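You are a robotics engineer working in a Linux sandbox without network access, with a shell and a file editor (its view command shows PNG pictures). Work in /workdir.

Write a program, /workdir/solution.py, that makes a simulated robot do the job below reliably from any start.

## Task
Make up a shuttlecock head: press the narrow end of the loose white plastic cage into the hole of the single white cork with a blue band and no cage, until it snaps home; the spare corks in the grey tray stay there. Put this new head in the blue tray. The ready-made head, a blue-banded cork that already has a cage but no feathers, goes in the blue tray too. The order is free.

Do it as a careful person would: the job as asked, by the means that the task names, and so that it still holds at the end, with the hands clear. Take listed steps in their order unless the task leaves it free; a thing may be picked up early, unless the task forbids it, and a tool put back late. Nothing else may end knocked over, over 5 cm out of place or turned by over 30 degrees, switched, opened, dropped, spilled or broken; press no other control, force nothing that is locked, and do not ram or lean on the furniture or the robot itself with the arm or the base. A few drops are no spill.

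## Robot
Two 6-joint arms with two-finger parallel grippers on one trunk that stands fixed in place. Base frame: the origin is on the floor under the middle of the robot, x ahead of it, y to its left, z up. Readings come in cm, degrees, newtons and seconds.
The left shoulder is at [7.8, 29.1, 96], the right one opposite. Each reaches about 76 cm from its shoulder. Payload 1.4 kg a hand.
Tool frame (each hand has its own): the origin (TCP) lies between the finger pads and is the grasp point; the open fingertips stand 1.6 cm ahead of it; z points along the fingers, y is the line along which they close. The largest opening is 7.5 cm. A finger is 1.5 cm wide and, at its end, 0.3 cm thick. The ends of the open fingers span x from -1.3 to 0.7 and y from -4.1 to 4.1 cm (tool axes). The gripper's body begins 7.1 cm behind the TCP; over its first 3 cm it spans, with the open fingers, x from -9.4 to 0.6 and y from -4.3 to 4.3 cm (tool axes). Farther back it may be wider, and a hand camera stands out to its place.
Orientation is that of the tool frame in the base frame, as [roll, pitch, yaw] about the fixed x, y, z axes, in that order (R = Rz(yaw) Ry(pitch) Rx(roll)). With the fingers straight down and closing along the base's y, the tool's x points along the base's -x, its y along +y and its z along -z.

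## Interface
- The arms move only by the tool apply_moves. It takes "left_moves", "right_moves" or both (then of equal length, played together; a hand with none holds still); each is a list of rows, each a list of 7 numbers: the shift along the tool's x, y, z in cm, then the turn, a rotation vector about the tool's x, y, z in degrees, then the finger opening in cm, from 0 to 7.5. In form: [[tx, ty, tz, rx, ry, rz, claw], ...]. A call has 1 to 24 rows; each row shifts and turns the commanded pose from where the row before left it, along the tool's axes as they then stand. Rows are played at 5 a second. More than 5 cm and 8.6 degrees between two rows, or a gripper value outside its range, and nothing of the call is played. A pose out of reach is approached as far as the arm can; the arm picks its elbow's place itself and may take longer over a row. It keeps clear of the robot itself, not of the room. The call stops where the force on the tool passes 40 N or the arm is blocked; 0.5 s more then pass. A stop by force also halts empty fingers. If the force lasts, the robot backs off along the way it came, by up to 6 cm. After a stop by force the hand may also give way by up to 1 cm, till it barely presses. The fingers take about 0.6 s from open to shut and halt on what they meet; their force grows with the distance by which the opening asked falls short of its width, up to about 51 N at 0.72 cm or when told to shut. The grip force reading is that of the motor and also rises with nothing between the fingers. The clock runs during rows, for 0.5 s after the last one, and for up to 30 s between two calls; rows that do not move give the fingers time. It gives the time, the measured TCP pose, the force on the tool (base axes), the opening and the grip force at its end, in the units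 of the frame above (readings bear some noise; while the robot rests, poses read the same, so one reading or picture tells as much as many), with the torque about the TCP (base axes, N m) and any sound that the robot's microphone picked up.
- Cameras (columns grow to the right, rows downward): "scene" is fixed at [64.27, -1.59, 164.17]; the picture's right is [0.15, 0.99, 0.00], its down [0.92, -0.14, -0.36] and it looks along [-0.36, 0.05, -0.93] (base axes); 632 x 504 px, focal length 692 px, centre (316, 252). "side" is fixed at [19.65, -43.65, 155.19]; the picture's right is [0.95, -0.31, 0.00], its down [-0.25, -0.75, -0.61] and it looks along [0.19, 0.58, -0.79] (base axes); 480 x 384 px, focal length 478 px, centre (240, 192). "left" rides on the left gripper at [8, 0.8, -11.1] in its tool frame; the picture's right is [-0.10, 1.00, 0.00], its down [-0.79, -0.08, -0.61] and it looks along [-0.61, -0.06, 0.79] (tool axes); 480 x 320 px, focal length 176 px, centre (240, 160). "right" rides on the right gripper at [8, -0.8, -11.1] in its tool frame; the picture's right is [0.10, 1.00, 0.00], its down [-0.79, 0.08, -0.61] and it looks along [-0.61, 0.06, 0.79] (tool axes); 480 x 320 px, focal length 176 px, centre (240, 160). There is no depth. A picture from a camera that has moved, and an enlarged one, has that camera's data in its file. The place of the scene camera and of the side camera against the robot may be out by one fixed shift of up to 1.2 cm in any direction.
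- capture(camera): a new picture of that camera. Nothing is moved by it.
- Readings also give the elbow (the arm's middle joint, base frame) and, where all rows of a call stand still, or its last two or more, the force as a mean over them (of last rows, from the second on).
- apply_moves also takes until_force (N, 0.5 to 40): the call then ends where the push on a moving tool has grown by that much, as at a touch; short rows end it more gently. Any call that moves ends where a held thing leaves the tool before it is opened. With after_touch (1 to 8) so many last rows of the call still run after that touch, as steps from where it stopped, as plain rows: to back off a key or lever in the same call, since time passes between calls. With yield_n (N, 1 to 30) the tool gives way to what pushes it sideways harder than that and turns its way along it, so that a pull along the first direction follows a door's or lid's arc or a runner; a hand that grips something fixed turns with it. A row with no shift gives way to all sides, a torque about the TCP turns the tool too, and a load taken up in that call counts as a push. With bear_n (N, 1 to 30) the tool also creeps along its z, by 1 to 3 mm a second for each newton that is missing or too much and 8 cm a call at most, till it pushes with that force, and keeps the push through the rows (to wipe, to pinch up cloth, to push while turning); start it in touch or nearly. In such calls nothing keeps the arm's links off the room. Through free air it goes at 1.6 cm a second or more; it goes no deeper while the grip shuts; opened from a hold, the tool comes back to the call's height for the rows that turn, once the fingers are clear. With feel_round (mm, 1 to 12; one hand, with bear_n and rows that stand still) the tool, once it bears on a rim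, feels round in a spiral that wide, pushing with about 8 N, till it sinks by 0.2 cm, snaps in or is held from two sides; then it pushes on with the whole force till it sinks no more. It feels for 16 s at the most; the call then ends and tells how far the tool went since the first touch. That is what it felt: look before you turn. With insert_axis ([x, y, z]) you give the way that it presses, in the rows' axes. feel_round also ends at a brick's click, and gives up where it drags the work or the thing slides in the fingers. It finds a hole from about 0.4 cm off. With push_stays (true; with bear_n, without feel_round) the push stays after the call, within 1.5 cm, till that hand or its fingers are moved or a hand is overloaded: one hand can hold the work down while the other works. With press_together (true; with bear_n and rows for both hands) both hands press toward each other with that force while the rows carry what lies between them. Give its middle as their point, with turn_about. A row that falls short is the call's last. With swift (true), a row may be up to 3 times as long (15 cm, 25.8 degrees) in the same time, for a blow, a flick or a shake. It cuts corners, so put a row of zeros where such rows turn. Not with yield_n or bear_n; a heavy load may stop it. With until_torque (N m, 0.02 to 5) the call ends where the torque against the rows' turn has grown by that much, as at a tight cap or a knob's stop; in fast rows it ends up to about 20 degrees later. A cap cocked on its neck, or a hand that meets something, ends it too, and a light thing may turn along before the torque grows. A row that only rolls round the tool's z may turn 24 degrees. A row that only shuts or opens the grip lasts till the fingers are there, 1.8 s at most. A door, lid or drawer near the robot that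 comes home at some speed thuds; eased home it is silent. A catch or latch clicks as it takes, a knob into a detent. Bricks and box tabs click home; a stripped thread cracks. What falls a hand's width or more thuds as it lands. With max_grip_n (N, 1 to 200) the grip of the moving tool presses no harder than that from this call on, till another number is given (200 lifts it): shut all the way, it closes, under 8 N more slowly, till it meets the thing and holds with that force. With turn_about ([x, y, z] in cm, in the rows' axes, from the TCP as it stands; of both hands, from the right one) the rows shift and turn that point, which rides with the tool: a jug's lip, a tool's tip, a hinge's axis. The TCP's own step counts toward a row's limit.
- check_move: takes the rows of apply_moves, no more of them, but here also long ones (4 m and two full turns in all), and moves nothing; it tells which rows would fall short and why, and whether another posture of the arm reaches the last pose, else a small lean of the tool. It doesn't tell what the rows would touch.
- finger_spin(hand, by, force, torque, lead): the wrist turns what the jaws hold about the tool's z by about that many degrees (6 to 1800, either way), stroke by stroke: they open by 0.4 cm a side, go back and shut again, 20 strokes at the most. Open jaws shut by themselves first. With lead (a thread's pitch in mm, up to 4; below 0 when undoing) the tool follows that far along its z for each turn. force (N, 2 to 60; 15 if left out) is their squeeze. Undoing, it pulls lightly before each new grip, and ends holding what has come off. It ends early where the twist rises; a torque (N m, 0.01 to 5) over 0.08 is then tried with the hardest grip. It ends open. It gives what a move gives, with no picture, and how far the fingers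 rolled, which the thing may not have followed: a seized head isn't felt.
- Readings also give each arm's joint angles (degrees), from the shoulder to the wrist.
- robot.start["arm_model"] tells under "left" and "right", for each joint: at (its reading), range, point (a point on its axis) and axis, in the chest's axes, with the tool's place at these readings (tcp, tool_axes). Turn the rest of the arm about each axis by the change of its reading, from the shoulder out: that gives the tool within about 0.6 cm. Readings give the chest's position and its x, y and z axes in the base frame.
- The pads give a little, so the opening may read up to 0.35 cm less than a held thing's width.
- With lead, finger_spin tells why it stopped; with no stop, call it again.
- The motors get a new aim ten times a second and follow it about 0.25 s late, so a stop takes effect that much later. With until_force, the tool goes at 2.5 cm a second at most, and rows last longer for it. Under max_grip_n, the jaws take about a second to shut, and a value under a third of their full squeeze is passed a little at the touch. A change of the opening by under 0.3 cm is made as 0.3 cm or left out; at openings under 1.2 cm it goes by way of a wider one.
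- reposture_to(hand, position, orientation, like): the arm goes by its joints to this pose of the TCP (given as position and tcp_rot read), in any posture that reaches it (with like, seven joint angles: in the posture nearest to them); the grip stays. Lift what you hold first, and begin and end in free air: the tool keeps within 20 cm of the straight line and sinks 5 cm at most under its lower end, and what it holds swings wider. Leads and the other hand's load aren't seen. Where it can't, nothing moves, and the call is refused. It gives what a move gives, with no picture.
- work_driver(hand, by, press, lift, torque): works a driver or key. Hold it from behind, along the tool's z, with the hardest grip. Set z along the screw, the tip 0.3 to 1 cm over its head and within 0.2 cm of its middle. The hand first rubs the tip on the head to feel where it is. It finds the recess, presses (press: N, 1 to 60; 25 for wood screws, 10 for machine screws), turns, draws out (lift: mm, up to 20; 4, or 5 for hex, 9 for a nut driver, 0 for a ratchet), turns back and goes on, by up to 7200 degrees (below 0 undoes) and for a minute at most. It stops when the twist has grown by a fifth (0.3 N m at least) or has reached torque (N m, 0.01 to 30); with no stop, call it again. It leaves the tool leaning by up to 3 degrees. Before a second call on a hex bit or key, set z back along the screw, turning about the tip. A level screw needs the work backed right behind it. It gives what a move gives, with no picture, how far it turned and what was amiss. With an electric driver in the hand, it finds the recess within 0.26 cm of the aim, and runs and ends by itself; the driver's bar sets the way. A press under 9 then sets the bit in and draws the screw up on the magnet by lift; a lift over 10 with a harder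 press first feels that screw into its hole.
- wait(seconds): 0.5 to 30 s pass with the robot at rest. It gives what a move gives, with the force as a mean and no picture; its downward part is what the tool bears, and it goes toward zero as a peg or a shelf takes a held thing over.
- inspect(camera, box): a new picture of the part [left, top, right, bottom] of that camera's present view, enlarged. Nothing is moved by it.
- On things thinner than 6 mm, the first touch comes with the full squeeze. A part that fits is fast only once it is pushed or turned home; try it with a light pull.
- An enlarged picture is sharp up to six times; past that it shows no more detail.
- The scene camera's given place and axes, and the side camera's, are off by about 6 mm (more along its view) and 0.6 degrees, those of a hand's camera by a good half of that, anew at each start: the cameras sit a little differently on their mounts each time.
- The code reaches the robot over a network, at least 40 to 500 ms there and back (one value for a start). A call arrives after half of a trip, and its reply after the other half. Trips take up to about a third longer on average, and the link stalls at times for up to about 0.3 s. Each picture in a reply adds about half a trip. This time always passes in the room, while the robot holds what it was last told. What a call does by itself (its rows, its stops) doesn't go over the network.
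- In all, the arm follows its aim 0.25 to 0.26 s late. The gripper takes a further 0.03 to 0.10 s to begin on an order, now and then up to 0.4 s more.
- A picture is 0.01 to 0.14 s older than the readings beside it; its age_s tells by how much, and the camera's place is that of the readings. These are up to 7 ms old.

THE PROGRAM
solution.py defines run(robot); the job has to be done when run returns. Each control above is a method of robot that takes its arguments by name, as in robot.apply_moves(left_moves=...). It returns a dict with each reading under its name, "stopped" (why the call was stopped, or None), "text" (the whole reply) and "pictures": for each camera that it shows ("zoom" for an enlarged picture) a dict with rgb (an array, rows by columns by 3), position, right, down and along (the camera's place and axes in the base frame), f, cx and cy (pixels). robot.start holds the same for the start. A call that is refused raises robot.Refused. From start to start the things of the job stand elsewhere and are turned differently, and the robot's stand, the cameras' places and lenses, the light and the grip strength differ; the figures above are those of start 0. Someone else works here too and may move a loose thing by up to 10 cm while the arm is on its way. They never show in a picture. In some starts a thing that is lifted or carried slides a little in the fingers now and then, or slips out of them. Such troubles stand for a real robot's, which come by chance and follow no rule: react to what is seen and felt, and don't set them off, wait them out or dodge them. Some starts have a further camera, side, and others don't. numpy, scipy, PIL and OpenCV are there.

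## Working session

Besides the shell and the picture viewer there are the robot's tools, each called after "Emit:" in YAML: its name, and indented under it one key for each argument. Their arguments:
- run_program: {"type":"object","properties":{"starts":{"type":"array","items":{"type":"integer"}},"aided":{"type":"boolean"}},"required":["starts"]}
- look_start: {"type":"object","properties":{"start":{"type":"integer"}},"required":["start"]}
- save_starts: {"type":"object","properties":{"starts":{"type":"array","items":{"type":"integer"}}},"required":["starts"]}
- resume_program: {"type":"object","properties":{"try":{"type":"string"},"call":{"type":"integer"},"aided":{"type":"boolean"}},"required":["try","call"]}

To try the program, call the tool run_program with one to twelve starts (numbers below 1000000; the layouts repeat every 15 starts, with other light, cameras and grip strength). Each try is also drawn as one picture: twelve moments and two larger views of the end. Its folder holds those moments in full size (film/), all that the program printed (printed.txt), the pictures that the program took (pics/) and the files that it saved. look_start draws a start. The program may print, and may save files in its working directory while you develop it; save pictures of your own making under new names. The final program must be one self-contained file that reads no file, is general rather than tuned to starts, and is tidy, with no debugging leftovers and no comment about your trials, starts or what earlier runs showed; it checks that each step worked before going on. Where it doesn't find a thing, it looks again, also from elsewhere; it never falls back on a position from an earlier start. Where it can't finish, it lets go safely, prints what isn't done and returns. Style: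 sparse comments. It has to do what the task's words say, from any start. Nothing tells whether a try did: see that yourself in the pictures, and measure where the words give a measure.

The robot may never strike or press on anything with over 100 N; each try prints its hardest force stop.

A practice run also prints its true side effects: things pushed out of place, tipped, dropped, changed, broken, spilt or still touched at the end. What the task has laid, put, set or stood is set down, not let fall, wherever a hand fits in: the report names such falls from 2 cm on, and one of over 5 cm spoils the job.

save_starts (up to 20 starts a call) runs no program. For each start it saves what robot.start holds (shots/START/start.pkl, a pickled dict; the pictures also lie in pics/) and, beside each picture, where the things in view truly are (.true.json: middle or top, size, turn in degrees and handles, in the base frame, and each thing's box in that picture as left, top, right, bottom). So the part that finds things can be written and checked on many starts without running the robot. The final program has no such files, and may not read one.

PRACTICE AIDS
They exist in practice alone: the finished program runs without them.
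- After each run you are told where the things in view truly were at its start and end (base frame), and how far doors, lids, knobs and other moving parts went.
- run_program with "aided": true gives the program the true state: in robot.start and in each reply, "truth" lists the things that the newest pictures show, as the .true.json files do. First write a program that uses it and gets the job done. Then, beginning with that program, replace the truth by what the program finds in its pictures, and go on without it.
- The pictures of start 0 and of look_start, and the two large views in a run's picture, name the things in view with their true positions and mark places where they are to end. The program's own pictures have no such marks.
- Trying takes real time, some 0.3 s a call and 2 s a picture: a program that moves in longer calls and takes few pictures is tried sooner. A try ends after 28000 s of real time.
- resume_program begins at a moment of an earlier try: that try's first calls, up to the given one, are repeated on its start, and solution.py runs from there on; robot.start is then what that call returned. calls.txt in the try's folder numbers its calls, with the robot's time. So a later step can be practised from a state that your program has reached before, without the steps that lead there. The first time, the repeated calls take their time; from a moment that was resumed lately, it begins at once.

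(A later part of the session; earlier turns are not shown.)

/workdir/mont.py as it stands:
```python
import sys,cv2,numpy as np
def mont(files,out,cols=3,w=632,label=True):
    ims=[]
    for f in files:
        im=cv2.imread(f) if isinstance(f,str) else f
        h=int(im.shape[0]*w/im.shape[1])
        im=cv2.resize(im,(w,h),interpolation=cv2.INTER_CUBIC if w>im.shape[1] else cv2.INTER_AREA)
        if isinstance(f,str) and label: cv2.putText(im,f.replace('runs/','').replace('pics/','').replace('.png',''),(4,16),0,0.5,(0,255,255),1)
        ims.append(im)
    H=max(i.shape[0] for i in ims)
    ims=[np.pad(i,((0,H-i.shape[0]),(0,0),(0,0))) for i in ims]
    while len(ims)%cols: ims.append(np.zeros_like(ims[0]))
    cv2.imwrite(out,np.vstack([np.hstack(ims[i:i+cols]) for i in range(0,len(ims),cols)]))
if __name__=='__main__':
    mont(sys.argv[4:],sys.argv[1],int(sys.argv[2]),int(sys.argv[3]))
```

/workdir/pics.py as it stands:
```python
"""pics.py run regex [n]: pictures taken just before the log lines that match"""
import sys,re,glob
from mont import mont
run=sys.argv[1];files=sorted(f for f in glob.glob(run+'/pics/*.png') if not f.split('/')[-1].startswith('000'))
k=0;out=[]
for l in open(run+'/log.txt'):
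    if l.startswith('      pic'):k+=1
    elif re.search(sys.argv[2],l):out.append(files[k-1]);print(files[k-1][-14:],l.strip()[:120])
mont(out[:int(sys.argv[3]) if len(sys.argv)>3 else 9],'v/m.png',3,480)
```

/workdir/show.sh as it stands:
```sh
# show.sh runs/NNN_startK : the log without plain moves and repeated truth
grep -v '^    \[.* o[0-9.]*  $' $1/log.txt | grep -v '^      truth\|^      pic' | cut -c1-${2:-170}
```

Emit:
run_program:
  starts: [1005,1006,1007,1008,1009,1010,1011,1012,1013,1014,1019,1017]
  aided: true

```text
start 1005: the program ran to its end; ended at 308 s after 228 calls; force stops 0; side effects: none; picture: runs/024_start1005/film.png
truly, at the start (base frame, cm): blue-banded cork middle [52.7, 9.5, 76.1], turned 122.0 degrees; heads tray middle [37.2, -15.8, 76.7], turned 20.0 degrees; head cork middle [57.3, 16.1, 76.3], turned 84.0 degrees; stalk frame middle [45.0, 20.0, 77.0], turned -90.0 degrees; stalk frame middle [57.6, 18.7, 76.6], turned 84.0 degrees; clear tape roll middle [57.7, -0.1, 75.7], turned -90.0 degrees; feather middle [46.6, 48.0, 76.1], turned -140.0 degrees; feather middle [47.6, 48.1, 76.2], turned -145.0 degrees; feather middle [45.9, 48.3, 75.2], turned -170.0 degrees; black-banded cork middle [65.4, 10.1, 76.2], turned -31.0 degrees; feather middle [61.9, -17.0, 75.2], turned -98.0 degrees; bare cork middle [64.4, 4.6, 76.3], turned -90.0 degrees; cork band middle [66.1, 9.6, 76.4], turned -31.0 degrees; feather middle [46.2, 50.0, 75.2], turned -172.0 degrees; feather middle [44.0, 52.5, 76.1], turned -122.0 degrees; feather middle [50.0, 48.8, 75.9], turned 173.0 degrees
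truly, at the end (base frame, cm): blue-banded cork middle [34.1, -18.4, 76.7], turned 169.0 degrees; heads tray middle [37.2, -15.8, 76.7], turned 21.0 degrees; head cork middle [41.8, -14.0, 76.7], turned -132.0 degrees; feather middle [46.6, 48.0, 76.1], turned -140.0 degrees; feather middle [44.0, 52.5, 76.1], turned -122.0 degrees; feather middle [45.9, 48.3, 75.2], turned -170.0 degrees; feather middle [47.6, 48.1, 76.2], turned -145.0 degrees; feather middle [44.4, 54.6, 75.2], turned -174.0 degrees; feather middle [49.3, 51.5, 76.9], turned -175.0 degrees; feather middle [45.0, 57.5, 75.2], turned 167.0 degrees; stalk frame middle [34.4, -15.8, 77.1], turned -23.0 degrees; feather middle [52.3, 50.4, 75.2], turned 14.0 degrees; stalk frame middle [39.2, -14.2, 77.1], turned -132.0 degrees; feather middle [61.9, -17.0, 75.2], turned -98.0 degrees
Both heads lie in the blue tray.
END in tray 2 area 24.3125 snapped True t 305.4 cpu 64

start 1006: the program ran to its end; ended at 554 s after 287 calls; force stops 0; side effects: none; picture: runs/024_start1006/film.png
truly, at the start (base frame, cm): blue-banded cork middle [34.9, 11.6, 76.1], turned -162.0 degrees; heads tray middle [47.3, -19.9, 76.7], turned -122.0 degrees; head cork middle [57.3, 16.1, 76.3], turned 84.0 degrees; stalk frame middle [45.0, 20.0, 77.0], turned -90.0 degrees; stalk frame middle [57.6, 18.7, 76.6], turned 84.0 degrees; feather middle [46.6, 48.0, 76.1], turned -140.0 degrees; feather middle [47.6, 48.1, 76.2], turned -145.0 degrees; feather middle [45.9, 48.3, 75.2], turned -170.0 degrees; feather middle [46.2, 50.0, 75.2], turned -172.0 degrees; feather middle [44.0, 52.5, 76.1], turned -122.0 degrees; feather middle [50.0, 48.8, 75.9], turned 173.0 degrees; feather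 middle [47.7, 49.9, 76.0], turned 165.0 degrees; feather middle [46.9, 51.4, 76.8], turned 175.0 degrees; feather middle [47.3, 50.5, 76.2], turned 126.0 degrees; feather middle [44.7, 52.7, 75.3], turned -168.0 degrees; feather middle [49.3, 51.5, 76.9], turned -175.0 degrees
truly, at the end (base frame, cm): blue-banded cork middle [46.4, -22.8, 76.7], turned -125.0 degrees; heads tray middle [47.3, -19.9, 76.7], turned -122.0 degrees; head cork middle [49.1, -16.7, 76.7], turned -132.0 degrees; feather middle [46.6, 48.0, 76.1], turned -140.0 degrees; feather middle [44.0, 52.5, 76.1], turned -122.0 degrees; feather middle [45.9, 48.3, 75.2], turned -170.0 degrees; feather middle [47.6, 48.1, 76.2], turned -145.0 degrees; feather middle [44.4, 54.6, 75.2], turned -174.0 degrees; feather middle [49.3, 51.5, 76.9], turned -175.0 degrees; feather middle [45.0, 57.5, 75.2], turned 167.0 degrees; stalk frame middle [44.2, -21.4, 77.1], turned -116.0 degrees; feather middle [45.2, 59.1, 75.2], turned 178.0 degrees; feather middle [52.3, 50.4, 75.2], turned 14.0 degrees; stalk frame middle [50.6, -18.8, 77.1], turned -132.0 degrees; feather middle [54.1, 57.8, 75.2], turned 60.0 degrees; feather middle [61.9, -17.0, 75.2], turned -98.0 degrees
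Looking again, as a part was not found.
Looking again, as a part was not found.
Looking again, as a part was not found.
Both heads lie in the blue tray.
END in tray 2 area 24.3125 snapped True t 547.8 cpu 152

start 1007: the program ran to its end; ended at 162 s after 129 calls; force stops 0; side effects: none; picture: runs/024_start1007/film.png
truly, at the start (base frame, cm): blue-banded cork middle [35.1, 0.4, 76.1], turned 153.0 degrees; heads tray middle [39.4, -13.0, 76.7], turned -31.0 degrees; head cork middle [57.3, 16.1, 76.3], turned 84.0 degrees; stalk frame middle [45.0, 20.0, 77.0], turned -90.0 degrees; stalk frame middle [57.6, 18.7, 76.6], turned 84.0 degrees; clear tape roll middle [57.7, -0.1, 75.7], turned -90.0 degrees; feather middle [61.9, -17.0, 75.2], turned -98.0 degrees; feather middle [46.6, 48.0, 76.1], turned -140.0 degrees; feather middle [63.5, -16.7, 75.3], turned -85.0 degrees; feather middle [47.6, 48.1, 76.2], turned -145.0 degrees; black-banded cork middle [65.4, 10.1, 76.2], turned -31.0 degrees; feather middle [45.9, 48.3, 75.2], turned -170.0 degrees; bare cork middle [64.4, 4.6, 76.3], turned -90.0 degrees; cork band middle [66.1, 9.6, 76.4], turned -31.0 degrees
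truly, at the end (base frame, cm): blue-banded cork middle [43.5, -14.8, 76.7], turned -169.0 degrees; heads tray middle [39.6, -12.8, 76.7], turned -31.0 degrees; head cork middle [36.2, -14.0, 76.7], turned 67.0 degrees; stalk frame middle [37.2, -11.6, 77.1], turned 67.0 degrees; stalk frame middle [43.4, -12.2, 77.1], turned -7.0 degrees; feather middle [61.9, -17.0, 75.2], turned -98.0 degrees
Both heads lie in the blue tray.
END in tray 2 area 29.125 snapped True t 160.1 cpu 36

start 1008: the program ran to its end; ended at 147 s after 121 calls; force stops 0; side effects: none; picture: runs/024_start1008/film.png
truly, at the start (base frame, cm): blue-banded cork middle [41.6, 8.1, 76.1], turned 46.0 degrees; heads tray middle [36.7, -20.3, 76.7], turned 37.0 degrees; head cork middle [57.3, 11.1, 76.3], turned 84.0 degrees; stalk frame middle [45.0, 15.0, 77.0], turned -90.0 degrees; stalk frame middle [57.6, 13.7, 76.6], turned 84.0 degrees; clear tape roll middle [57.7, -5.2, 75.7], turned -90.0 degrees; feather middle [46.7, 43.0, 76.1], turned -140.0 degrees; feather middle [47.7, 43.1, 76.2], turned -145.0 degrees; feather middle [46.0, 43.3, 75.2], turned -170.0 degrees; black-banded cork middle [65.4, 5.1, 76.2], turned -31.0 degrees; bare cork middle [64.4, -0.5, 76.3], turned -90.0 degrees; feather middle [46.2, 45.0, 75.2], turned -172.0 degrees; feather middle [50.0, 43.8, 75.9], turned 173.0 degrees; feather middle [44.1, 47.5, 76.1], turned -122.0 degrees; feather middle [47.7, 44.9, 76.0], turned 165.0 degrees; feather middle [61.9, -22.0, 75.2], turned -98.0 degrees
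truly, at the end (base frame, cm): blue-banded cork middle [39.8, -19.3, 76.7], turned 83.0 degrees; heads tray middle [36.9, -19.7, 76.7], turned 37.0 degrees; head cork middle [32.3, -21.2, 76.7], turned -11.0 degrees; feather middle [44.1, 47.5, 76.1], turned -122.0 degrees; feather middle [46.7, 43.0, 76.1], turned -140.0 degrees; stalk frame middle [34.7, -22.2, 77.1], turned -11.0 degrees; feather middle [45.0, 52.5, 75.2], turned 167.0 degrees; stalk frame middle [37.3, -19.0, 77.1], turned -92.0 degrees; feather middle [61.9, -22.0, 75.2], turned -98.0 degrees; feather middle [63.5, -21.7, 75.3], turned -85.0 degrees
Both heads lie in the blue tray.
END in tray 2 area 25.6875 snapped True t 147.0 cpu 28

start 1009: the program ran to its end; ended at 298 s after 251 calls; force stops 0; side effects: none; picture: runs/024_start1009/film.png
truly, at the start (base frame, cm): blue-banded cork middle [59.6, 11.1, 76.1], turned 107.0 degrees; heads tray middle [39.7, -19.8, 76.7], turned 117.0 degrees; head cork middle [57.3, 16.1, 76.3], turned 84.0 degrees; stalk frame middle [45.0, 20.0, 77.0], turned -90.0 degrees; stalk frame middle [57.6, 18.7, 76.6], turned 84.0 degrees; clear tape roll middle [57.7, -0.2, 75.7], turned -90.0 degrees; feather middle [61.9, -17.0, 75.2], turned -98.0 degrees; feather middle [63.5, -16.7, 75.3], turned -85.0 degrees; feather middle [46.7, 48.0, 76.1], turned -140.0 degrees; feather middle [47.7, 48.1, 76.2], turned -145.0 degrees; feather middle [46.0, 48.3, 75.2], turned -170.0 degrees; bare cork middle [64.4, 4.5, 76.3], turned -90.0 degrees; black-banded cork middle [65.4, 10.1, 76.2], turned -31.0 degrees; cork band middle [66.1, 9.6, 76.4], turned -31.0 degrees; feather middle [46.2, 50.0, 75.2], turned -172.0 degrees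; feather middle [44.1, 52.5, 76.1], turned -122.0 degrees
truly, at the end (base frame, cm): blue-banded cork middle [38.6, -24.7, 76.7], turned 161.0 degrees; heads tray middle [40.2, -19.9, 76.7], turned 117.0 degrees; head cork middle [36.4, -16.6, 76.7], turned -62.0 degrees; feather middle [46.7, 48.0, 76.1], turned -140.0 degrees; feather middle [44.1, 52.5, 76.1], turned -122.0 degrees; feather middle [46.0, 48.3, 75.2], turned -170.0 degrees; feather middle [47.7, 48.1, 76.2], turned -145.0 degrees; feather middle [46.2, 50.0, 75.2], turned -172.0 degrees; feather middle [45.3, 51.6, 75.3], turned -170.0 degrees; feather middle [46.9, 51.4, 76.8], turned 175.0 degrees; feather middle [44.7, 52.7, 75.3], turned -168.0 degrees; feather middle [47.7, 49.9, 76.0], turned 165.0 degrees; feather middle [47.3, 50.5, 76.2], turned 126.0 degrees; feather middle [46.9, 53.2, 76.7], turned 157.0 degrees; feather middle [44.4, 54.6, 75.2], turned -174.0 degrees; feather middle [49.3, 51.5, 76.9], turned -175.0 degrees
Both heads lie in the blue tray.
END in tray 2 area 25.5625 snapped True t 293.6 cpu 69

start 1010: the program ran to its end; ended at 296 s after 237 calls; force stops 0; side effects: none; picture: runs/024_start1010/film.png
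truly, at the start (base frame, cm): blue-banded cork middle [48.9, 1.5, 76.1], turned 36.0 degrees; heads tray middle [46.0, -23.0, 76.7], turned 46.0 degrees; head cork middle [57.3, 16.1, 76.3], turned 84.0 degrees; stalk frame middle [45.0, 20.0, 77.0], turned -90.0 degrees; stalk frame middle [57.6, 18.7, 76.6], turned 84.0 degrees; clear tape roll middle [57.7, -0.2, 75.7], turned -90.0 degrees; bare cork middle [64.4, 4.5, 76.3], turned -90.0 degrees; black-banded cork middle [65.4, 10.1, 76.2], turned -31.0 degrees; cork band middle [66.1, 9.6, 76.4], turned -31.0 degrees; feather middle [46.7, 48.0, 76.1], turned -140.0 degrees; feather middle [47.7, 48.1, 76.2], turned -145.0 degrees; feather middle [46.0, 48.3, 75.2], turned -170.0 degrees
truly, at the end (base frame, cm): blue-banded cork middle [46.1, -16.1, 76.7], turned 174.0 degrees; heads tray middle [48.0, -13.9, 76.7], turned 47.0 degrees; head cork middle [50.6, -8.5, 76.7], turned -58.0 degrees; feather middle [46.7, 48.0, 76.1], turned -140.0 degrees; feather middle [44.1, 52.5, 76.1], turned -122.0 degrees; feather middle [46.0, 48.3, 75.2], turned -170.0 degrees; feather middle [47.7, 48.1, 76.2], turned -145.0 degrees; feather middle [46.2, 50.0, 75.2], turned -172.0 degrees; feather middle [45.3, 51.6, 75.3], turned -170.0 degrees; feather middle [46.9, 51.4, 76.8], turned 175.0 degrees; feather middle [44.7, 52.7, 75.3], turned -168.0 degrees; feather middle [47.3, 50.5, 76.2], turned 126.0 degrees; feather middle [47.7, 49.9, 76.0], turned 165.0 degrees; feather middle [46.9, 53.2, 76.7], turned 157.0 degrees; feather middle [44.4, 54.6, 75.2], turned -174.0 degrees; feather middle [49.3, 51.5, 76.9], turned -175.0 degrees
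Both heads lie in the blue tray.
END in tray 2 area 22.75 snapped True t 291.2 cpu 69

start 1011: the program ran to its end; ended at 410 s after 253 calls; force stops 0; side effects: none; picture: runs/024_start1011/film.png
truly, at the start (base frame, cm): blue-banded cork middle [44.3, -3.7, 76.1], turned 71.0 degrees; heads tray middle [53.6, -27.3, 76.7], turned -7.0 degrees; head cork middle [62.3, 11.1, 76.3], turned 84.0 degrees; stalk frame middle [50.0, 15.0, 77.0], turned -90.0 degrees; stalk frame middle [62.6, 13.7, 76.6], turned 84.0 degrees; clear tape roll middle [62.7, -5.1, 75.7], turned -90.0 degrees; feather middle [51.6, 43.0, 76.1], turned -140.0 degrees; feather middle [50.9, 43.3, 75.2], turned -170.0 degrees; feather middle [52.6, 43.1, 76.2], turned -145.0 degrees; feather middle [66.9, -22.0, 75.2], turned -98.0 degrees; black-banded cork middle [70.4, 5.1, 76.2], turned -31.0 degrees; bare cork middle [69.4, -0.4, 76.3], turned -90.0 degrees; feather middle [51.2, 45.0, 75.2], turned -172.0 degrees
truly, at the end (base frame, cm): blue-banded cork middle [55.2, -30.0, 76.7], turned -55.0 degrees; heads tray middle [54.1, -27.6, 76.7], turned -8.0 degrees; head cork middle [50.8, -26.9, 76.7], turned 7.0 degrees; stalk frame middle [53.4, -26.4, 77.1], turned 7.0 degrees; stalk frame middle [57.4, -28.6, 77.1], turned 124.0 degrees
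Both heads lie in the blue tray.
END in tray 2 area 35.375 snapped True t 409.6 cpu 62

start 1012: the program ran to its end; ended at 199 s after 151 calls; force stops 0; side effects: none; picture: runs/024_start1012/film.png
truly, at the start (base frame, cm): blue-banded cork middle [34.5, -2.7, 76.1], turned 51.0 degrees; heads tray middle [31.6, -22.1, 76.7], turned 12.0 degrees; head cork middle [52.3, 11.1, 76.3], turned 84.0 degrees; stalk frame middle [40.0, 15.0, 77.0], turned -90.0 degrees; stalk frame middle [52.6, 13.7, 76.6], turned 84.0 degrees; clear tape roll middle [52.7, -5.2, 75.7], turned -90.0 degrees; feather middle [56.9, -22.0, 75.2], turned -98.0 degrees; feather middle [58.5, -21.7, 75.3], turned -85.0 degrees; feather middle [41.7, 43.0, 76.1], turned -140.0 degrees; feather middle [42.7, 43.1, 76.2], turned -145.0 degrees; feather middle [41.0, 43.3, 75.2], turned -170.0 degrees; black-banded cork middle [60.4, 5.1, 76.2], turned -31.0 degrees; cork band middle [61.1, 4.6, 76.4], turned -31.0 degrees; bare cork middle [59.4, -0.5, 76.3], turned -90.0 degrees; feather middle [41.2, 45.0, 75.2], turned -172.0 degrees; feather middle [45.0, 43.8, 75.9], turned 173.0 degrees
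truly, at the end (base frame, cm): blue-banded cork middle [29.0, -23.3, 76.7], turned 148.0 degrees; heads tray middle [31.7, -22.2, 76.7], turned 11.0 degrees; head cork middle [35.6, -25.5, 76.7], turned 167.0 degrees; feather middle [39.1, 47.5, 76.1], turned -122.0 degrees; feather middle [41.7, 43.0, 76.1], turned -140.0 degrees; feather middle [41.9, 46.4, 76.8], turned 175.0 degrees; feather middle [41.0, 43.3, 75.2], turned -170.0 degrees; feather middle [40.3, 46.6, 75.3], turned -170.0 degrees; feather middle [42.7, 43.1, 76.2], turned -145.0 degrees; feather middle [41.2, 45.0, 75.2], turned -172.0 degrees; feather middle [39.7, 47.7, 75.3], turned -168.0 degrees; feather middle [42.3, 45.5, 76.2], turned 126.0 degrees; feather middle [41.9, 48.2, 76.7], turned 157.0 degrees; feather middle [42.7, 44.9, 76.0], turned 165.0 degrees; feather middle [44.3, 46.5, 76.9], turned -175.0 degrees; feather middle [39.4, 49.6, 75.2], turned -174.0 degrees
Both heads lie in the blue tray.
END in tray 2 area 31.0625 snapped True t 193.7 cpu 49

start 1013: the program ran to its end; ended at 262 s after 234 calls; force stops 0; side effects: none; picture: runs/024_start1013/film.png
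truly, at the start (base frame, cm): blue-banded cork middle [30.8, 3.1, 76.1], turned 76.0 degrees; heads tray middle [45.2, -22.9, 76.7], turned 175.0 degrees; head cork middle [52.3, 16.1, 76.3], turned 84.0 degrees; stalk frame middle [40.0, 20.0, 77.0], turned -90.0 degrees; stalk frame middle [52.6, 18.7, 76.6], turned 84.0 degrees; clear tape roll middle [52.7, -0.2, 75.7], turned -90.0 degrees; feather middle [56.9, -17.0, 75.2], turned -98.0 degrees; feather middle [41.7, 48.0, 76.1], turned -140.0 degrees; feather middle [42.7, 48.1, 76.2], turned -145.0 degrees; feather middle [58.5, -16.7, 75.3], turned -85.0 degrees; feather middle [41.0, 48.3, 75.2], turned -170.0 degrees; black-banded cork middle [60.4, 10.1, 76.2], turned -31.0 degrees; feather middle [45.0, 48.8, 75.9], turned 173.0 degrees; feather middle [41.2, 50.0, 75.2], turned -172.0 degrees; cork band middle [61.1, 9.6, 76.4], turned -31.0 degrees; feather middle [42.7, 49.9, 76.0], turned 165.0 degrees
truly, at the end (base frame, cm): blue-banded cork middle [42.9, -25.2, 76.7], turned 52.0 degrees; heads tray middle [44.3, -23.0, 76.7], turned 176.0 degrees; head cork middle [47.3, -25.2, 76.7], turned 88.0 degrees; feather middle [41.7, 48.0, 76.1], turned -140.0 degrees; feather middle [41.0, 48.3, 75.2], turned -170.0 degrees; feather middle [42.7, 48.1, 76.2], turned -145.0 degrees; feather middle [39.1, 52.5, 76.1], turned -122.0 degrees; feather middle [42.7, 49.9, 76.0], turned 165.0 degrees; feather middle [44.3, 51.5, 76.9], turned -175.0 degrees; feather middle [45.0, 48.8, 75.9], turned 173.0 degrees; feather middle [44.8, 51.2, 76.0], turned -170.0 degrees; feather middle [39.4, 54.6, 75.2], turned -174.0 degrees; feather middle [45.2, 49.9, 75.7], turned -177.0 degrees; feather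 middle [44.5, 51.8, 76.4], turned 152.0 degrees; feather middle [45.6, 52.4, 76.6], turned 172.0 degrees; feather middle [45.2, 49.7, 75.5], turned 69.0 degrees
Both heads lie in the blue tray.
END in tray 2 area 25.5625 snapped True t 258.1 cpu 69

start 1014: the program ran to its end; ended at 253 s after 194 calls; force stops 0; side effects: none; picture: runs/024_start1014/film.png
truly, at the start (base frame, cm): blue-banded cork middle [39.1, 7.7, 76.1], turned -158.0 degrees; heads tray middle [46.7, -15.5, 76.7], turned 160.0 degrees; head cork middle [57.3, 16.1, 76.3], turned 84.0 degrees; stalk frame middle [45.0, 20.0, 77.0], turned -90.0 degrees; stalk frame middle [57.6, 18.7, 76.6], turned 84.0 degrees; clear tape roll middle [57.7, -0.2, 75.7], turned -90.0 degrees; feather middle [46.7, 48.0, 76.1], turned -140.0 degrees; feather middle [47.7, 48.1, 76.2], turned -145.0 degrees; feather middle [46.0, 48.3, 75.2], turned -170.0 degrees; feather middle [61.9, -17.0, 75.2], turned -98.0 degrees; black-banded cork middle [65.4, 10.1, 76.2], turned -31.0 degrees; feather middle [46.2, 50.0, 75.2], turned -172.0 degrees; bare cork middle [64.4, 4.5, 76.3], turned -90.0 degrees; cork band middle [66.1, 9.6, 76.4], turned -31.0 degrees; feather middle [44.1, 52.5, 76.1], turned -122.0 degrees; feather middle [50.0, 48.8, 75.9], turned 173.0 degrees
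truly, at the end (base frame, cm): blue-banded cork middle [45.3, -14.5, 76.7], turned -141.0 degrees; heads tray middle [46.8, -15.2, 76.7], turned 160.0 degrees; head cork middle [48.7, -18.0, 76.7], turned 27.0 degrees; feather middle [46.7, 48.0, 76.1], turned -140.0 degrees; feather middle [44.1, 52.5, 76.1], turned -122.0 degrees; feather middle [46.0, 48.3, 75.2], turned -170.0 degrees; feather middle [47.7, 48.1, 76.2], turned -145.0 degrees; feather middle [46.2, 50.0, 75.2], turned -172.0 degrees; feather middle [45.3, 51.6, 75.3], turned -170.0 degrees; feather middle [46.9, 51.4, 76.8], turned 175.0 degrees; feather middle [44.7, 52.7, 75.3], turned -168.0 degrees; feather middle [47.7, 49.9, 76.0], turned 165.0 degrees; feather middle [47.3, 50.5, 76.2], turned 126.0 degrees; feather middle [46.9, 53.2, 76.7], turned 157.0 degrees; feather middle [44.4, 54.6, 75.2], turned -174.0 degrees; feather middle [49.3, 51.5, 76.9], turned -175.0 degrees
Both heads lie in the blue tray.
END in tray 2 area 28.4375 snapped True t 248.4 cpu 59

start 1019: the program ran to its end; ended at 337 s after 274 calls; force stops 0; side effects: none; picture: runs/024_start1019/film.png
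truly, at the start (base frame, cm): blue-banded cork middle [46.5, 2.0, 76.1], turned 6.0 degrees; heads tray middle [46.6, -26.1, 76.7], turned -49.0 degrees; head cork middle [57.3, 6.1, 76.3], turned 84.0 degrees; stalk frame middle [45.0, 10.0, 77.0], turned -90.0 degrees; stalk frame middle [57.6, 8.7, 76.6], turned 84.0 degrees; clear tape roll middle [57.7, -10.2, 75.7], turned -90.0 degrees; feather middle [46.7, 38.0, 76.1], turned -140.0 degrees; feather middle [46.0, 38.3, 75.2], turned -170.0 degrees; feather middle [47.7, 38.1, 76.2], turned -145.0 degrees
truly, at the end (base frame, cm): blue-banded cork middle [43.7, -21.9, 76.7], turned -173.0 degrees; heads tray middle [45.2, -26.1, 76.7], turned -49.0 degrees; head cork middle [45.6, -28.1, 76.7], turned 22.0 degrees; feather middle [44.1, 42.5, 76.1], turned -122.0 degrees; feather middle [44.7, 42.7, 75.3], turned -168.0 degrees; feather middle [44.4, 44.6, 75.2], turned -174.0 degrees; feather middle [46.9, 41.4, 76.8], turned 175.0 degrees; feather middle [45.3, 41.6, 75.3], turned -170.0 degrees; feather middle [46.9, 43.2, 76.7], turned 157.0 degrees; feather middle [45.7, 45.0, 76.2], turned 153.0 degrees; feather middle [46.2, 40.0, 75.2], turned -172.0 degrees; feather middle [46.0, 38.3, 75.2], turned -170.0 degrees; feather middle [47.3, 40.5, 76.2], turned 126.0 degrees; feather middle [45.0, 47.5, 75.2], turned 167.0 degrees; feather middle [46.7, 38.0, 76.1], turned -140.0 degrees; feather middle [48.4, 44.3, 76.4], turned -154.0 degrees
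Both heads lie in the blue tray.
END in tray 2 area 31.75 snapped True t 333.6 cpu 80

start 1017: the program ran to its end; ended at 384 s after 301 calls; force stops 0; side effects: none; picture: runs/024_start1017/film.png
truly, at the start (base frame, cm): blue-banded cork middle [37.4, 6.2, 76.1], turned 110.0 degrees; heads tray middle [37.3, -26.3, 76.7], turned 47.0 degrees; head cork middle [57.3, 11.1, 76.3], turned 84.0 degrees; stalk frame middle [45.0, 15.0, 77.0], turned -90.0 degrees; stalk frame middle [57.6, 13.7, 76.6], turned 84.0 degrees; feather middle [46.7, 43.0, 76.1], turned -140.0 degrees; feather middle [47.7, 43.1, 76.2], turned -145.0 degrees; feather middle [46.0, 43.3, 75.2], turned -170.0 degrees; feather middle [46.2, 45.0, 75.2], turned -172.0 degrees; feather middle [50.0, 43.8, 75.9], turned 173.0 degrees; feather middle [47.7, 44.9, 76.0], turned 165.0 degrees; feather middle [44.1, 47.5, 76.1], turned -122.0 degrees; feather middle [46.9, 46.4, 76.8], turned 175.0 degrees; feather middle [45.3, 46.6, 75.3], turned -170.0 degrees; feather middle [50.2, 44.9, 75.7], turned -177.0 degrees; feather middle [47.3, 45.5, 76.2], turned 126.0 degrees
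truly, at the end (base frame, cm): blue-banded cork middle [33.7, -30.0, 76.7], turned 48.0 degrees; heads tray middle [37.3, -26.3, 76.7], turned 47.0 degrees; head cork middle [39.2, -24.0, 76.7], turned -6.0 degrees; stalk frame middle [31.7, -28.3, 77.1], turned 147.0 degrees; feather middle [44.1, 47.5, 76.1], turned -122.0 degrees; feather middle [44.7, 47.7, 75.3], turned -168.0 degrees; feather middle [46.7, 43.0, 76.1], turned -140.0 degrees; feather middle [45.3, 46.6, 75.3], turned -170.0 degrees; feather middle [46.0, 43.3, 75.2], turned -170.0 degrees; feather middle [46.9, 46.4, 76.8], turned 175.0 degrees; feather middle [46.2, 45.0, 75.2], turned -172.0 degrees; feather middle [44.4, 49.6, 75.2], turned -174.0 degrees; feather middle [47.7, 43.1, 76.2], turned -145.0 degrees; feather middle [46.9, 48.2, 76.7], turned 157.0 degrees; feather middle [47.3, 45.5, 76.2], turned 126.0 degrees; feather middle [47.7, 44.9, 76.0], turned 165.0 degrees
Looking again, as the cork is not where it was.
Both heads lie in the blue tray.
END in tray 2 area 23.8125 snapped True t 379.2 cpu 85
```

```bash
cd /workdir; bash show.sh runs/024_start1006 150 | grep -v '^  line\|^  seat\|^  in line\|^  track\|pushed' | head -90
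```

```text
  candidate scene <head [57.47 18.54 76.59] t80 y84 m0.97>
  candidate scene <cork [35.03 12.31 76.58] t2 y-15 m0.98>
  candidate scene <cork [62.9   5.73 76.48] t48 y-20 m0.29>
  candidate side <cork [64.54  4.12 76.32] t84 y-78 m0.33>
  candidate side <cage [44.17 49.29 77.  ] t174 y98 m0.56>
  candidate side <cage [44.18 49.27 77.01] t174 y97 m0.56>
  candidate side <cage [44.84 20.07 77.12] t0 y85 m0.98>
SURVEY <head [57.47 18.54 76.59] t80 y84 m0.97> <cork [35.03 12.31 76.58] t2 y-15 m0.98> <cage [44.84 20.07 77.12] t0 y85 m0.98> <tray [ 47.27 -18.98 
  closer <head [57.63 17.63 76.52] t81 y85 m0.97>
  picked; level 75.00 mount [array([0.33, 0.55, 0.08])]
  held <head [2.08 0.04 0.59] t99 y-178 m0.98> grip at [-0.34 -0.03  0.21] 1 spin 14.53 o 3.80
  tray plan (array([ 48.28, -17.49,  79.66]), array([-20.91, -36.22, -57.45]), np.float64(1.7191121631812978))
  tray by hand <tray [ 47.8  -21.1   76.29] t4 y58 m0.93> shift [ 0.4  -2.12 -0.71]
  tray by hand <tray [ 48.04 -20.65  76.46] t4 y57 m0.93> shift [0.1  0.45 0.17]
  touched True above nominal 0.49
  candidate scene <cork [35.03 12.31 76.58] t3 y-18 m0.98>
  candidate scene <cork [62.91  5.74 76.48] t47 y-21 m0.29>
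  candidate scene <cork [45.09 20.65 75.83] t173 y102 m0.86>
  candidate side <cork [64.54  4.14 76.31] t85 y-78 m0.33>
  candidate side <cage [44.2  49.25 77.02] t174 y97 m0.56>
  candidate side <cage [44.19 49.26 77.02] t174 y98 m0.56>
  candidate side <cage [ 63.19 -19.35  76.59] t80 y175 m0.57>
  candidate left <head [42.77 51.22 76.63] t78 y107 m0.18>
  candidate left <head [ 27.8  -63.35  77.99] t171 y-169 m0.43>
  candidate right <cork [61.33 -4.17 76.48] t48 y-155 m0.40>
  candidate right <cage [43.97 33.6  76.86] t88 y-62 m0.52>
  candidate right <cage [43.96 33.58 76.88] t89 y-62 m0.53>
  candidate right <cage [ 22.54 -25.61  77.21] t100 y91 m0.51>
  candidate left <cork [62.55  6.11 76.41] t66 y-177 m0.35>
  candidate left <cork [20.81 -2.49 76.25] t149 y35 m0.21>
  candidate left <cork [62.98  5.75 76.47] t54 y157 m0.72>
  candidate left <cork [63.53  6.28 76.43] t59 y136 m0.68>
  candidate left <head [42.86 49.82 77.06] t93 y-61 m0.18>
  candidate left <head [42.89 49.85 77.05] t93 y-61 m0.18>
  candidate left <head [75.3  45.15 77.56] t105 y152 m0.00>
  candidate right <cork [65.54  2.13 76.48] t51 y-165 m0.29>
  candidate right <cork [64.34  2.53 76.41] t67 y-137 m0.35>
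  candidate right <head [ 48.96 -20.78  77.91] t116 y-115 m0.54>
  candidate right <cage [46.76 44.7  76.63] t82 y-66 m0.52>
  candidate right <cage [46.79 44.02 76.87] t89 y-56 m0.50>
  candidate right <cork [63.07 -0.66 76.32] t84 y-112 m0.38>
  candidate right <head [ 45.55 -23.7   76.72] t75 y-131 m0.00>
SURVEY <cork [35.03 12.31 76.58] t3 y-18 m0.98> <cork [45.09 20.65 75.83] t173 y102 m0.86> <tray [ 47.27 -18.96  77.  ] t0 y58 m0.96> area 11.25
SETBACK a part was not found
  candidate scene <cork [35.03 12.31 76.58] t2 y-18 m0.98>
  candidate scene <cork [62.9   5.73 76.48] t47 y-20 m0.29>
  candidate scene <cork [45.09 20.64 75.83] t173 y100 m0.86>
  candidate side <cork [64.54  4.12 76.32] t84 y-78 m0.33>
  candidate side <cage [44.17 49.28 77.  ] t174 y97 m0.55>
  candidate side <cage [44.17 49.3  77.  ] t174 y101 m0.56>
  candidate side <cage [ 63.2  -19.32  76.58] t80 y175 m0.58>
  candidate left <head [42.59 50.16 76.54] t81 y-59 m0.29>
  candidate left <head [42.79 51.28 76.63] t78 y108 m0.18>
  candidate right <cork [61.23 -4.22 76.51] t41 y-149 m0.37>
  candidate right <cage [44.17 33.73 76.89] t89 y-62 m0.51>
  candidate right <cage [44.17 33.85 76.87] t88 y-62 m0.53>
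  candidate right <cage [ 22.95 -25.62  77.21] t100 y90 m0.52>
  candidate left <cork [62.63  6.12 76.41] t67 y-177 m0.35>
  candidate left <head [20.74 -1.6  78.24] t158 y-94 m0.86>
  candidate left <cork [62.93  5.72 76.46] t54 y157 m0.72>
  candidate left <cork [63.67  5.97 76.4 ] t68 y127 m0.35>
  candidate left <head [42.88 49.88 77.06] t93 y-61 m0.19>
  candidate left <head [42.86 49.8  77.05] t93 y-61 m0.18>
  candidate left <cage [42.09 50.41 77.16] t11 y-120 m0.40>
  candidate right <cork [65.93  2.37 76.4 ] t68 y-160 m0.34>
  candidate right <cage [22.19  8.35 76.71] t63 y91 m0.54>
  candidate right <cork [64.27  2.46 76.41] t66 y-137 m0.35>
  candidate right <cage [46.67 43.82 76.82] t87 y-56 m0.50>
  candidate right <cage [46.66 43.73 76.84] t88 y-56 m0.50>
  candidate right <cork [63.05 -0.68 76.32] t83 y-111 m0.38>
  candidate right <head [ 52.46 -21.36  76.69] t76 y135 m-0.03>
SURVEY <cork [35.03 12.31 76.58] t2 y-18 m0.98> <cork [45.09 20.64 75.83] t173 y100 m0.86> <tray [ 47.27 -18.96  77.  ] t0 y58 m0.96> area 11.44
SETBACK a part was not found
  candidate scene <cork [35.03 12.31 76.58] t2 y-18 m0.98>
  candidate scene <cork [63.89  5.39 76.43] t61 y162 m0.27>
  candidate scene <cork [45.1  20.63 75.84] t173 y105 m0.87>
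  candidate scene <cage [ 61.98 -16.79  76.81] t87 y-2 m0.62>
  candidate side <cork [64.54  4.12 76.32] t84 y-78 m0.33>
  candidate side <cage [44.18 49.27 77.02] t174 y97 m0.56>
  candidate side <cage [44.19 49.26 77.02] t174 y96 m0.56>
  candidate side <cage [ 63.2  -19.33  76.58] t80 y175 m0.57>
  candidate left <head [42.58 50.14 76.53] t81 y-59 m0.29>
  candidate left <head [42.72 51.26 76.64] t78 y107 m0.18>
  candidate right <cork [62.01 -2.95 76.3 ] t86 y-121 m0.36>
  candidate right <cage [44.2  33.84 76.87] t88 y-62 m0.52>
  candidate right <cage [44.14 33.79 76.89] t89 y-62 m0.52>
  candidate right <cage [ 23.   -25.68  77.23] t101 y89 m0.53>
  candidate left <cork [62.44  6.07 76.43] t61 y176 m0.70>
  candidate left <head [20.8  -1.61 78.22] t159 y-100 m0.86>
  candidate left <cage [67.23 13.87 76.55] t79 y-91 m0.00>
```

```bash
cd /workdir && bash show.sh runs/024_start1017 150 | grep -v '^  line\|^  seat\|^  in line\|^  track\|pushed\|candidate' | head -70; echo; bash show.sh runs/024_start1010 150 | grep 'SURVEY\|tray' | sed 's/<cork.*<tray/<tray/'
```

```text
SURVEY <head [58.59 12.95 76.57] t80 y83 m0.97> <cork [38.11  6.27 76.58] t2 y-89 m0.98> <cage [45.89 15.12 77.13] t1 y88 m0.98> <tray [ 37.78 -26.91 
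  closer <head [57.14 12.66 76.45] t80 y82 m0.97>
  picked; level 74.79 mount [array([-0.35, -0.2 ,  0.87])]
  held <head [ 2.17 -0.06  0.54] t100 y179 m0.97> grip at [-0.25 -0.04  0.12] 1 spin 11.44 o 3.81
  tray plan (array([ 39.53, -25.16,  79.47]), array([-17.76, -39.93, -68.12]), np.float64(1.4075772525935015))
  tray by hand <tray [ 37.8  -26.88  76.77] t2 y46 m0.96> shift [-0.05  0.07 -0.02]
  touched True above nominal 0.29
SURVEY <cork [38.11  6.27 76.58] t2 y-84 m0.98> <cage [45.88 15.12 77.12] t1 y76 m0.98> <tray [ 37.78 -26.9   77.  ] t0 y47 m0.97> area 13.44
  closer <cage [44.75 15.16 77.03] t1 y-41 m0.98>
  picked; level 74.88 mount [array([-0.36, -0.2 ,  0.89])]
  held <cage [ 0.2  -0.04  1.7 ] t165 y179 m0.98> grip at [-0.24 -0.03  0.11] 1 spin 2.24 o 3.81
  held <cage [ 0.23 -0.03  1.66] t165 y180 m0.99> grip at [-0.21 -0.03  0.07] 1 spin 2.34 o 3.81
  closer <cork [37.22  6.43 76.73] t2 y-55 m0.99>
  lift off <head [1.65 0.03 1.26] t157 y179 m-0.05> False
  closer <cork [36.37  7.05 76.81] t30 y123 m0.97>
SETBACK the cork is not where it was
  held <cage [ 0.2  -0.04  1.68] t165 y-180 m0.96> grip at [-0.23 -0.04  0.09] 1 spin 1.99 o 3.81
SURVEY <cork [37.37  6.84 76.54] t30 y140 m0.99> <tray [ 37.78 -26.88  77.  ] t0 y47 m0.97> area 14.50
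  held <cage [ 0.19 -0.03  1.7 ] t165 y180 m0.98> grip at [-0.24 -0.03  0.11] 1 spin 2.15 o 3.81
  touched True above nominal -0.03
  held <cage [ 0.21 -0.04  1.67] t165 y179 m0.98> grip at [-0.23 -0.03  0.08] 1 spin 1.92 o 3.81
SURVEY <cork [37.37  6.85 76.53] t30 y141 m0.99> <cage [46.94 33.87 77.13] t1 y94 m0.97> <tray [ 37.78 -26.91  77.  ] t0 y47 m0.97> area 13.50
  closer <cork [36.45  7.13 76.67] t26 y148 m0.98>
  picked; level 74.77 mount [array([-0.34, -0.2 ,  0.88])]
  held <cork [-0.29 -0.09  0.67] t172 y14 m0.96> grip at [-0.27 -0.08  0.52] 1 spin 5.33 o 2.57
  held <cork [-0.22 -0.05  0.73] t176 y5 m0.97> grip at [-0.2  -0.05  0.58] 1 spin 5.23 o 2.57
  touched True above nominal 0.31
  held <cork [-0.16 -0.01  0.63] t176 y-19 m0.97> grip at [-0.15 -0.01  0.48] 1 spin 5.22 o 2.57
SURVEY <cork [39.28 15.06 76.58] t0 y171 m0.98> <cage [46.94 33.87 77.13] t1 y94 m0.97> <tray [ 37.77 -26.92  77.  ] t0 y47 m0.97> area 13.44
  closer <cage [45.6  33.51 76.98] t2 y-28 m0.99>
  picked; level 74.79 mount [array([-0.35, -0.2 ,  0.86])]
  held <cage [ 0.3  -0.02  1.74] t164 y-178 m0.99> grip at [-0.14 -0.03  0.15] 1 spin 22.44 o 3.83
  held <cage [ 0.31 -0.01  1.72] t164 y-177 m0.99> grip at [-0.13 -0.03  0.13] 1 spin 22.48 o 3.83
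  closer <cork [38.25 15.12 76.6 ] t3 y-37 m0.99>
    [342.7] l p[38.46 15.07 80.54] lag[ 0.79 -0.42  0.73] Fz4.2 o3.83  ['heard: snap']
  lift off <head [ 0.55 -0.01  2.6 ] t165 y-178 m0.99> True
  tray plan (array([ 34.39, -27.31,  80.05]), array([-29.25, -33.82, -35.47]), np.float64(1.0804779379995804))
  tray by hand <tray [ 37.95 -26.93  76.83] t3 y47 m0.95> shift [0.09 0.04 0.04]
  touched True above nominal 0.61
SURVEY <tray [ 37.8  -26.92  77.  ] t0 y47 m0.93> area 23.81

SURVEY <head [56.53 18.96 76.61] t79 y83 m0.97> <tray [ 44.75 -22.2   
  tray plan (array([ 45.77, -20.93,  79.97]), array([-17.76, -39.93, -68.12]), np.float64(1.5139197931066715))
  tray by hand <tray [ 46.39 -24.74  77.32] t2 y45 m0.96> shift [ 1.58 -2.58 -0.13]
SURVEY <head [35.97 -8.87 76.52] t82 y-79 m0.96> <tray [ 44.75 -22.19
  tray plan (array([ 44.5 , -22.43,  77.43]), array([ 0.,  0., 45.]), np.float64(1.4053072113863494))
  tray by hand <tray [ 48.07 -12.98  75.69] t1 y49 m0.96> shift [ 3.29  9.19 -1.47]
  tray by hand <tray [ 47.97 -13.79  76.46] t2 y50 m0.96> shift [-0.13 -0.88  0.77]
  tray by hand <tray [ 48.12 -13.97  76.47] t3 y49 m0.96> shift [ 0.13 -0.27  0.01]
SURVEY <tray [ 46.76 -13.14  77.  ] t0 y48 m0.97> area 13.50
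SURVEY <tray [ 46.76 -13.13  77.  ] t0 y48 m0.97> area 13.62
  tray plan (array([ 44.59, -15.74,  80.51]), array([-18.96,  -7.85,  44.53]), np.float64(1.3327714130759194))
  tray by hand <tray [ 47.92 -14.99  76.62] t3 y46 m0.96> shift [ 1.09 -1.95 -0.41]
  tray by hand <tray [ 47.93 -14.91  76.69] t3 y47 m0.96> shift [-0.07  0.02  0.06]
SURVEY <tray [ 46.77 -13.15  77.  ] t0 y48 m0.97> area 22.75
```

```bash
cd /workdir && awk '/closer <cork/{f=1} f{print} /SETBACK/{exit}' runs/024_start1017/log.txt | grep -v '^      pic' | cut -c1-175 | head -70; python3 pics.py runs/024_start1006 'candidate scene <cork \[45|candidate left <head \[20|candidate left <cork \[62.9' 6
```

```text
  closer <cork [37.22  6.43 76.73] t2 y-55 m0.99>
    [109.1] l p[37.32  6.28 83.45] lag[ 0.04  0.17 -0.44] Fz-0.8 o3.81  
      truth: blue [37.4, 6.2, 76.1] y110 t0; head [39.2, -24.0, 76.7] y-7 t81; stal [37.6, 6.0, 81.6] y-106 t1; stal [39.8, -26.5, 77.1] y-7 t81
  line gap 2.29 aside [-0.13  0.09  0.01] twist [-0.25 -0.31 -0.  ] m 0.97 0.99
    [110.8] l p[37.04  6.38 83.  ] lag[-0.08  0.15 -0.4 ] Fz0.2 o3.81  
      truth: blue [37.4, 6.2, 76.1] y110 t0; head [39.2, -24.0, 76.7] y-7 t81; stal [37.3, 6.1, 81.1] y-106 t1; stal [39.8, -26.5, 77.1] y-7 t81
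  line gap 1.88 aside [ 0.12  0.   -0.  ] twist [-0.25  0.11  0.01] m 0.95 0.98
    [112.5] l p[37.32  6.25 82.92] lag[ 0.08 -0.01  0.03] Fz0.2 o3.81  
      truth: blue [37.4, 6.2, 76.1] y110 t0; head [39.2, -24.0, 76.7] y-7 t81; stal [37.6, 5.9, 81.1] y-106 t0; stal [39.8, -26.5, 77.1] y-7 t81
  line gap 1.81 aside [-0.16  0.23  0.01] twist [0.32 0.65 0.01] m 0.96 0.99
    [114.3] l p[37.2   6.37 82.66] lag[ 0.09 -0.11  0.26] Fz0.9 o3.81  
      truth: blue [37.4, 6.2, 76.1] y110 t0; head [39.2, -24.0, 76.7] y-7 t81; stal [37.4, 6.0, 80.8] y-106 t0; stal [39.8, -26.5, 77.1] y-7 t81
  line gap 1.61 aside [-0.01  0.18  0.  ] twist [0.35 0.51 0.  ] m 0.95 0.98
    [116.0] l p[37.2   6.45 82.33] lag[ 0.07 -0.2   0.42] Fz0.6 o3.81  
      truth: blue [37.4, 6.2, 76.1] y110 t0; head [39.2, -24.0, 76.7] y-7 t81; stal [37.4, 6.0, 80.5] y-106 t0; stal [39.8, -26.5, 77.1] y-7 t81
  line gap 1.30 aside [0.05 0.15 0.  ] twist [0.06 0.15 0.  ] m 0.94 0.96
    [117.7] l p[37.26  6.6  81.97] lag[ 0.08 -0.21  0.56] Fz1.8 o3.81  
      truth: blue [37.4, 6.2, 76.1] y110 t0; head [39.2, -24.0, 76.7] y-7 t81; stal [37.5, 6.2, 80.2] y-106 t1; stal [39.8, -26.5, 77.1] y-7 t81
  line gap 0.92 aside [-0.01 -0.04 -0.  ] twist [-0.02  0.02  0.  ] m 0.92 0.96
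    [119.7] l p[37.26  6.6  81.67] lag[ 0.09 -0.17  0.51] Fz2.5 o3.81  
      truth: blue [37.4, 6.2, 76.1] y110 t0; head [39.2, -24.0, 76.7] y-7 t81; stal [37.4, 6.2, 79.7] y-106 t1; stal [39.8, -26.5, 77.1] y-7 t81
  line gap 0.50 aside [ 0.1  -0.12 -0.  ] twist [-0.18 -0.44 -0.01] m 0.91 0.93
    [121.4] l p[37.21  6.65 81.33] lag[-0.03 -0.04  0.34] Fz1.4 o3.81  
      truth: blue [37.4, 6.2, 76.1] y110 t0; head [39.2, -24.0, 76.7] y-7 t81; stal [37.4, 6.3, 79.5] y-106 t1; stal [39.8, -26.5, 77.1] y-7 t81
  line gap 0.35 aside [ 0.12 -0.14 -0.  ] twist [-0.23 -0.49 -0.01] m 0.90 0.92
    [123.4] l p[37.13  6.66 81.11] lag[-0.19  0.07  0.14] Fz0.8 o3.81  
      truth: blue [37.4, 6.2, 76.2] y110 t0; head [39.2, -24.0, 76.7] y-7 t81; stal [37.3, 6.3, 79.3] y-106 t1; stal [39.8, -26.5, 77.1] y-7 t81
  line gap 0.14 aside [ 0.14 -0.17 -0.01] twist [-0.35 -0.38 -0.  ] m 0.86 0.89
    [125.2] l p[37.21  6.57 81.16] lag[-0.2   0.1   0.01] Fz-0.1 o3.81  
      truth: blue [37.4, 6.2, 76.1] y110 t0; head [39.2, -24.0, 76.7] y-7 t81; stal [37.4, 6.2, 79.3] y-106 t1; stal [39.8, -26.5, 77.1] y-7 t81
  line gap 0.14 aside [ 0.06 -0.12 -0.  ] twist [-0.33 -0.45 -0.  ] m 0.89 0.91
    [127.0] l p[37.25  6.49 81.17] lag[-0.2   0.11 -0.17] Fz-1.1 o3.81  
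      truth: blue [37.4, 6.2, 76.1] y110 t0; head [39.2, -24.0, 76.7] y-7 t81; stal [37.5, 6.2, 79.3] y-106 t1; stal [39.8, -26.5, 77.1] y-7 t81
  line gap 0.13 aside [-0.02 -0.06 -0.  ] twist [-0.28 -0.31 -0.  ] m 0.90 0.92
  seat depth -0.13 force -0.7 aside [0.02 0.06 0.  ]
    [128.7] l p[37.28  6.48 81.17] lag[-0.16  0.14  0.03] Fz-1.0 o3.81  
  seat depth -0.14 force 0.1 aside [0.01 0.03 0.  ]
    [129.6] l p[37.39  6.32 81.17] lag[-0.04  0.    0.23] Fz1.6 o3.81  
  seat depth -0.15 force 0.9 aside [ 0.14 -0.14 -0.01]
    [130.6] l p[37.46  6.29 81.12] lag[ 0.13 -0.13  0.37] Fz1.2 o3.81  
  seat depth -0.10 force 1.5 aside [ 0.22 -0.18 -0.01]
    [131.5] l p[37.52  6.36 81.14] lag[ 0.34 -0.18  0.59] Fz2.8 o3.81  
  seat depth -0.12 force 2.3 aside [ 0.28 -0.11 -0.01]
    [132.4] l p[37.49  6.33 81.14] lag[ 0.55 -0.32  0.78] Fz3.2 o3.81  
  seat depth -0.12 force 3.1 aside [ 0.25 -0.14 -0.01]
    [133.4] l p[37.42  6.29 81.12] lag[ 0.7  -0.49  0.95] Fz3.1 o3.81  
  seat depth -0.10 force 3.8 aside [ 0.17 -0.18 -0.01]
    [134.3] l p[37.43  6.31 81.13] lag[ 0.83 -0.6   0.96] Fz2.9 o3.81  
  seat depth -0.11 force 3.8 aside [ 0.18 -0.15 -0.01]
    [135.2] l p[37.45  6.33 81.14] lag[ 0.89 -0.74  0.96] Fz4.2 o3.81  
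  seat depth -0.12 force 3.8 aside [ 0.2  -0.13 -0.01]
    [136.1] l p[37.37  6.36 81.14] lag[ 1.03 -0.82  0.96] Fz3.8 o3.81  
  seat depth -0.12 force 3.9 aside [ 0.1  -0.09 -0.  ]
    [137.1] l p[37.36  6.37 81.14] lag[ 1.07 -0.79  0.95] Fz2.5 o3.81  
  seat depth -0.12 force 3.9 aside [ 0.09 -0.07 -0.  ]
    [138.0] l p[37.37  6.4  81.15] lag[ 1.09 -0.9   0.96] Fz2.7 o3.81  
  seat depth -0.13 force 3.9 aside [ 0.1  -0.04 -0.  ]
    [138.9] l p[37.32  6.39 81.14] lag[ 1.19 -0.91  0.95] Fz3.0 o3.81  
  seat depth -0.12 force 3.8 aside [ 0.05 -0.05 -0.  ]
    [139.8] l p[37.33  6.4  81.11] lag[ 1.17 -0.89  0.92] Fz3.2 o3.81  
  seat depth -0.09 force 3.7 aside [ 0.05 -0.04 -0.  ]
    [140.8] l p[37.27  6.5  81.15] lag[ 1.14 -0.91  0.96] Fz1.9 o3.81  
  seat depth -0.12 force 3.9 aside [-0.02  0.06  0.  ]
    [141.7] l p[37.2   6.45 81.14] lag[ 1.13 -0.85  0.95] Fz1.8 o3.81  
  seat depth -0.11 force 3.9 aside [-0.1   0.02  0.  ]
    [142.6] l p[37.25  6.48 81.14] lag[ 1.03 -0.8   0.95] Fz2.6 o3.81  
  seat depth -0.11 force 3.9 aside [-0.04  0.04  0.  ]
    [143.6] l p[37.23  6.48 81.13] lag[ 1.02 -0.85  0.94] Fz3.1 o3.81  
  seat depth -0.10 force 3.9 aside [-0.07  0.05  0.  ]
    [144.5] l p[37.21  6.46 81.13] lag[ 0.98 -0.75  0.94] Fz2.0 o3.81  
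s/075_zoom.png candidate scene <cork [45.09 20.65 75.83] t173 y102 m0.86>
s/100_zoom.png candidate left <cork [62.98  5.75 76.47] t54 y157 m0.72>
s/129_zoom.png candidate scene <cork [45.09 20.64 75.83] t173 y100 m0.86>
s/149_zoom.png candidate left <head [20.74 -1.6  78.24] t158 y-94 m0.86>
s/152_zoom.png candidate left <cork [62.93  5.72 76.46] t54 y157 m0.72>
s/180_zoom.png candidate scene <cork [45.1  20.63 75.84] t173 y105 m0.87>
s/200_zoom.png candidate left <head [20.8  -1.61 78.22] t159 y-100 m0.86>
s/204_zoom.png candidate left <cork [62.96  5.76 76.46] t54 y157 m0.73>
s/231_zoom.png candidate scene <cork [45.09 20.63 75.76] t177 y133 m0.78>
```

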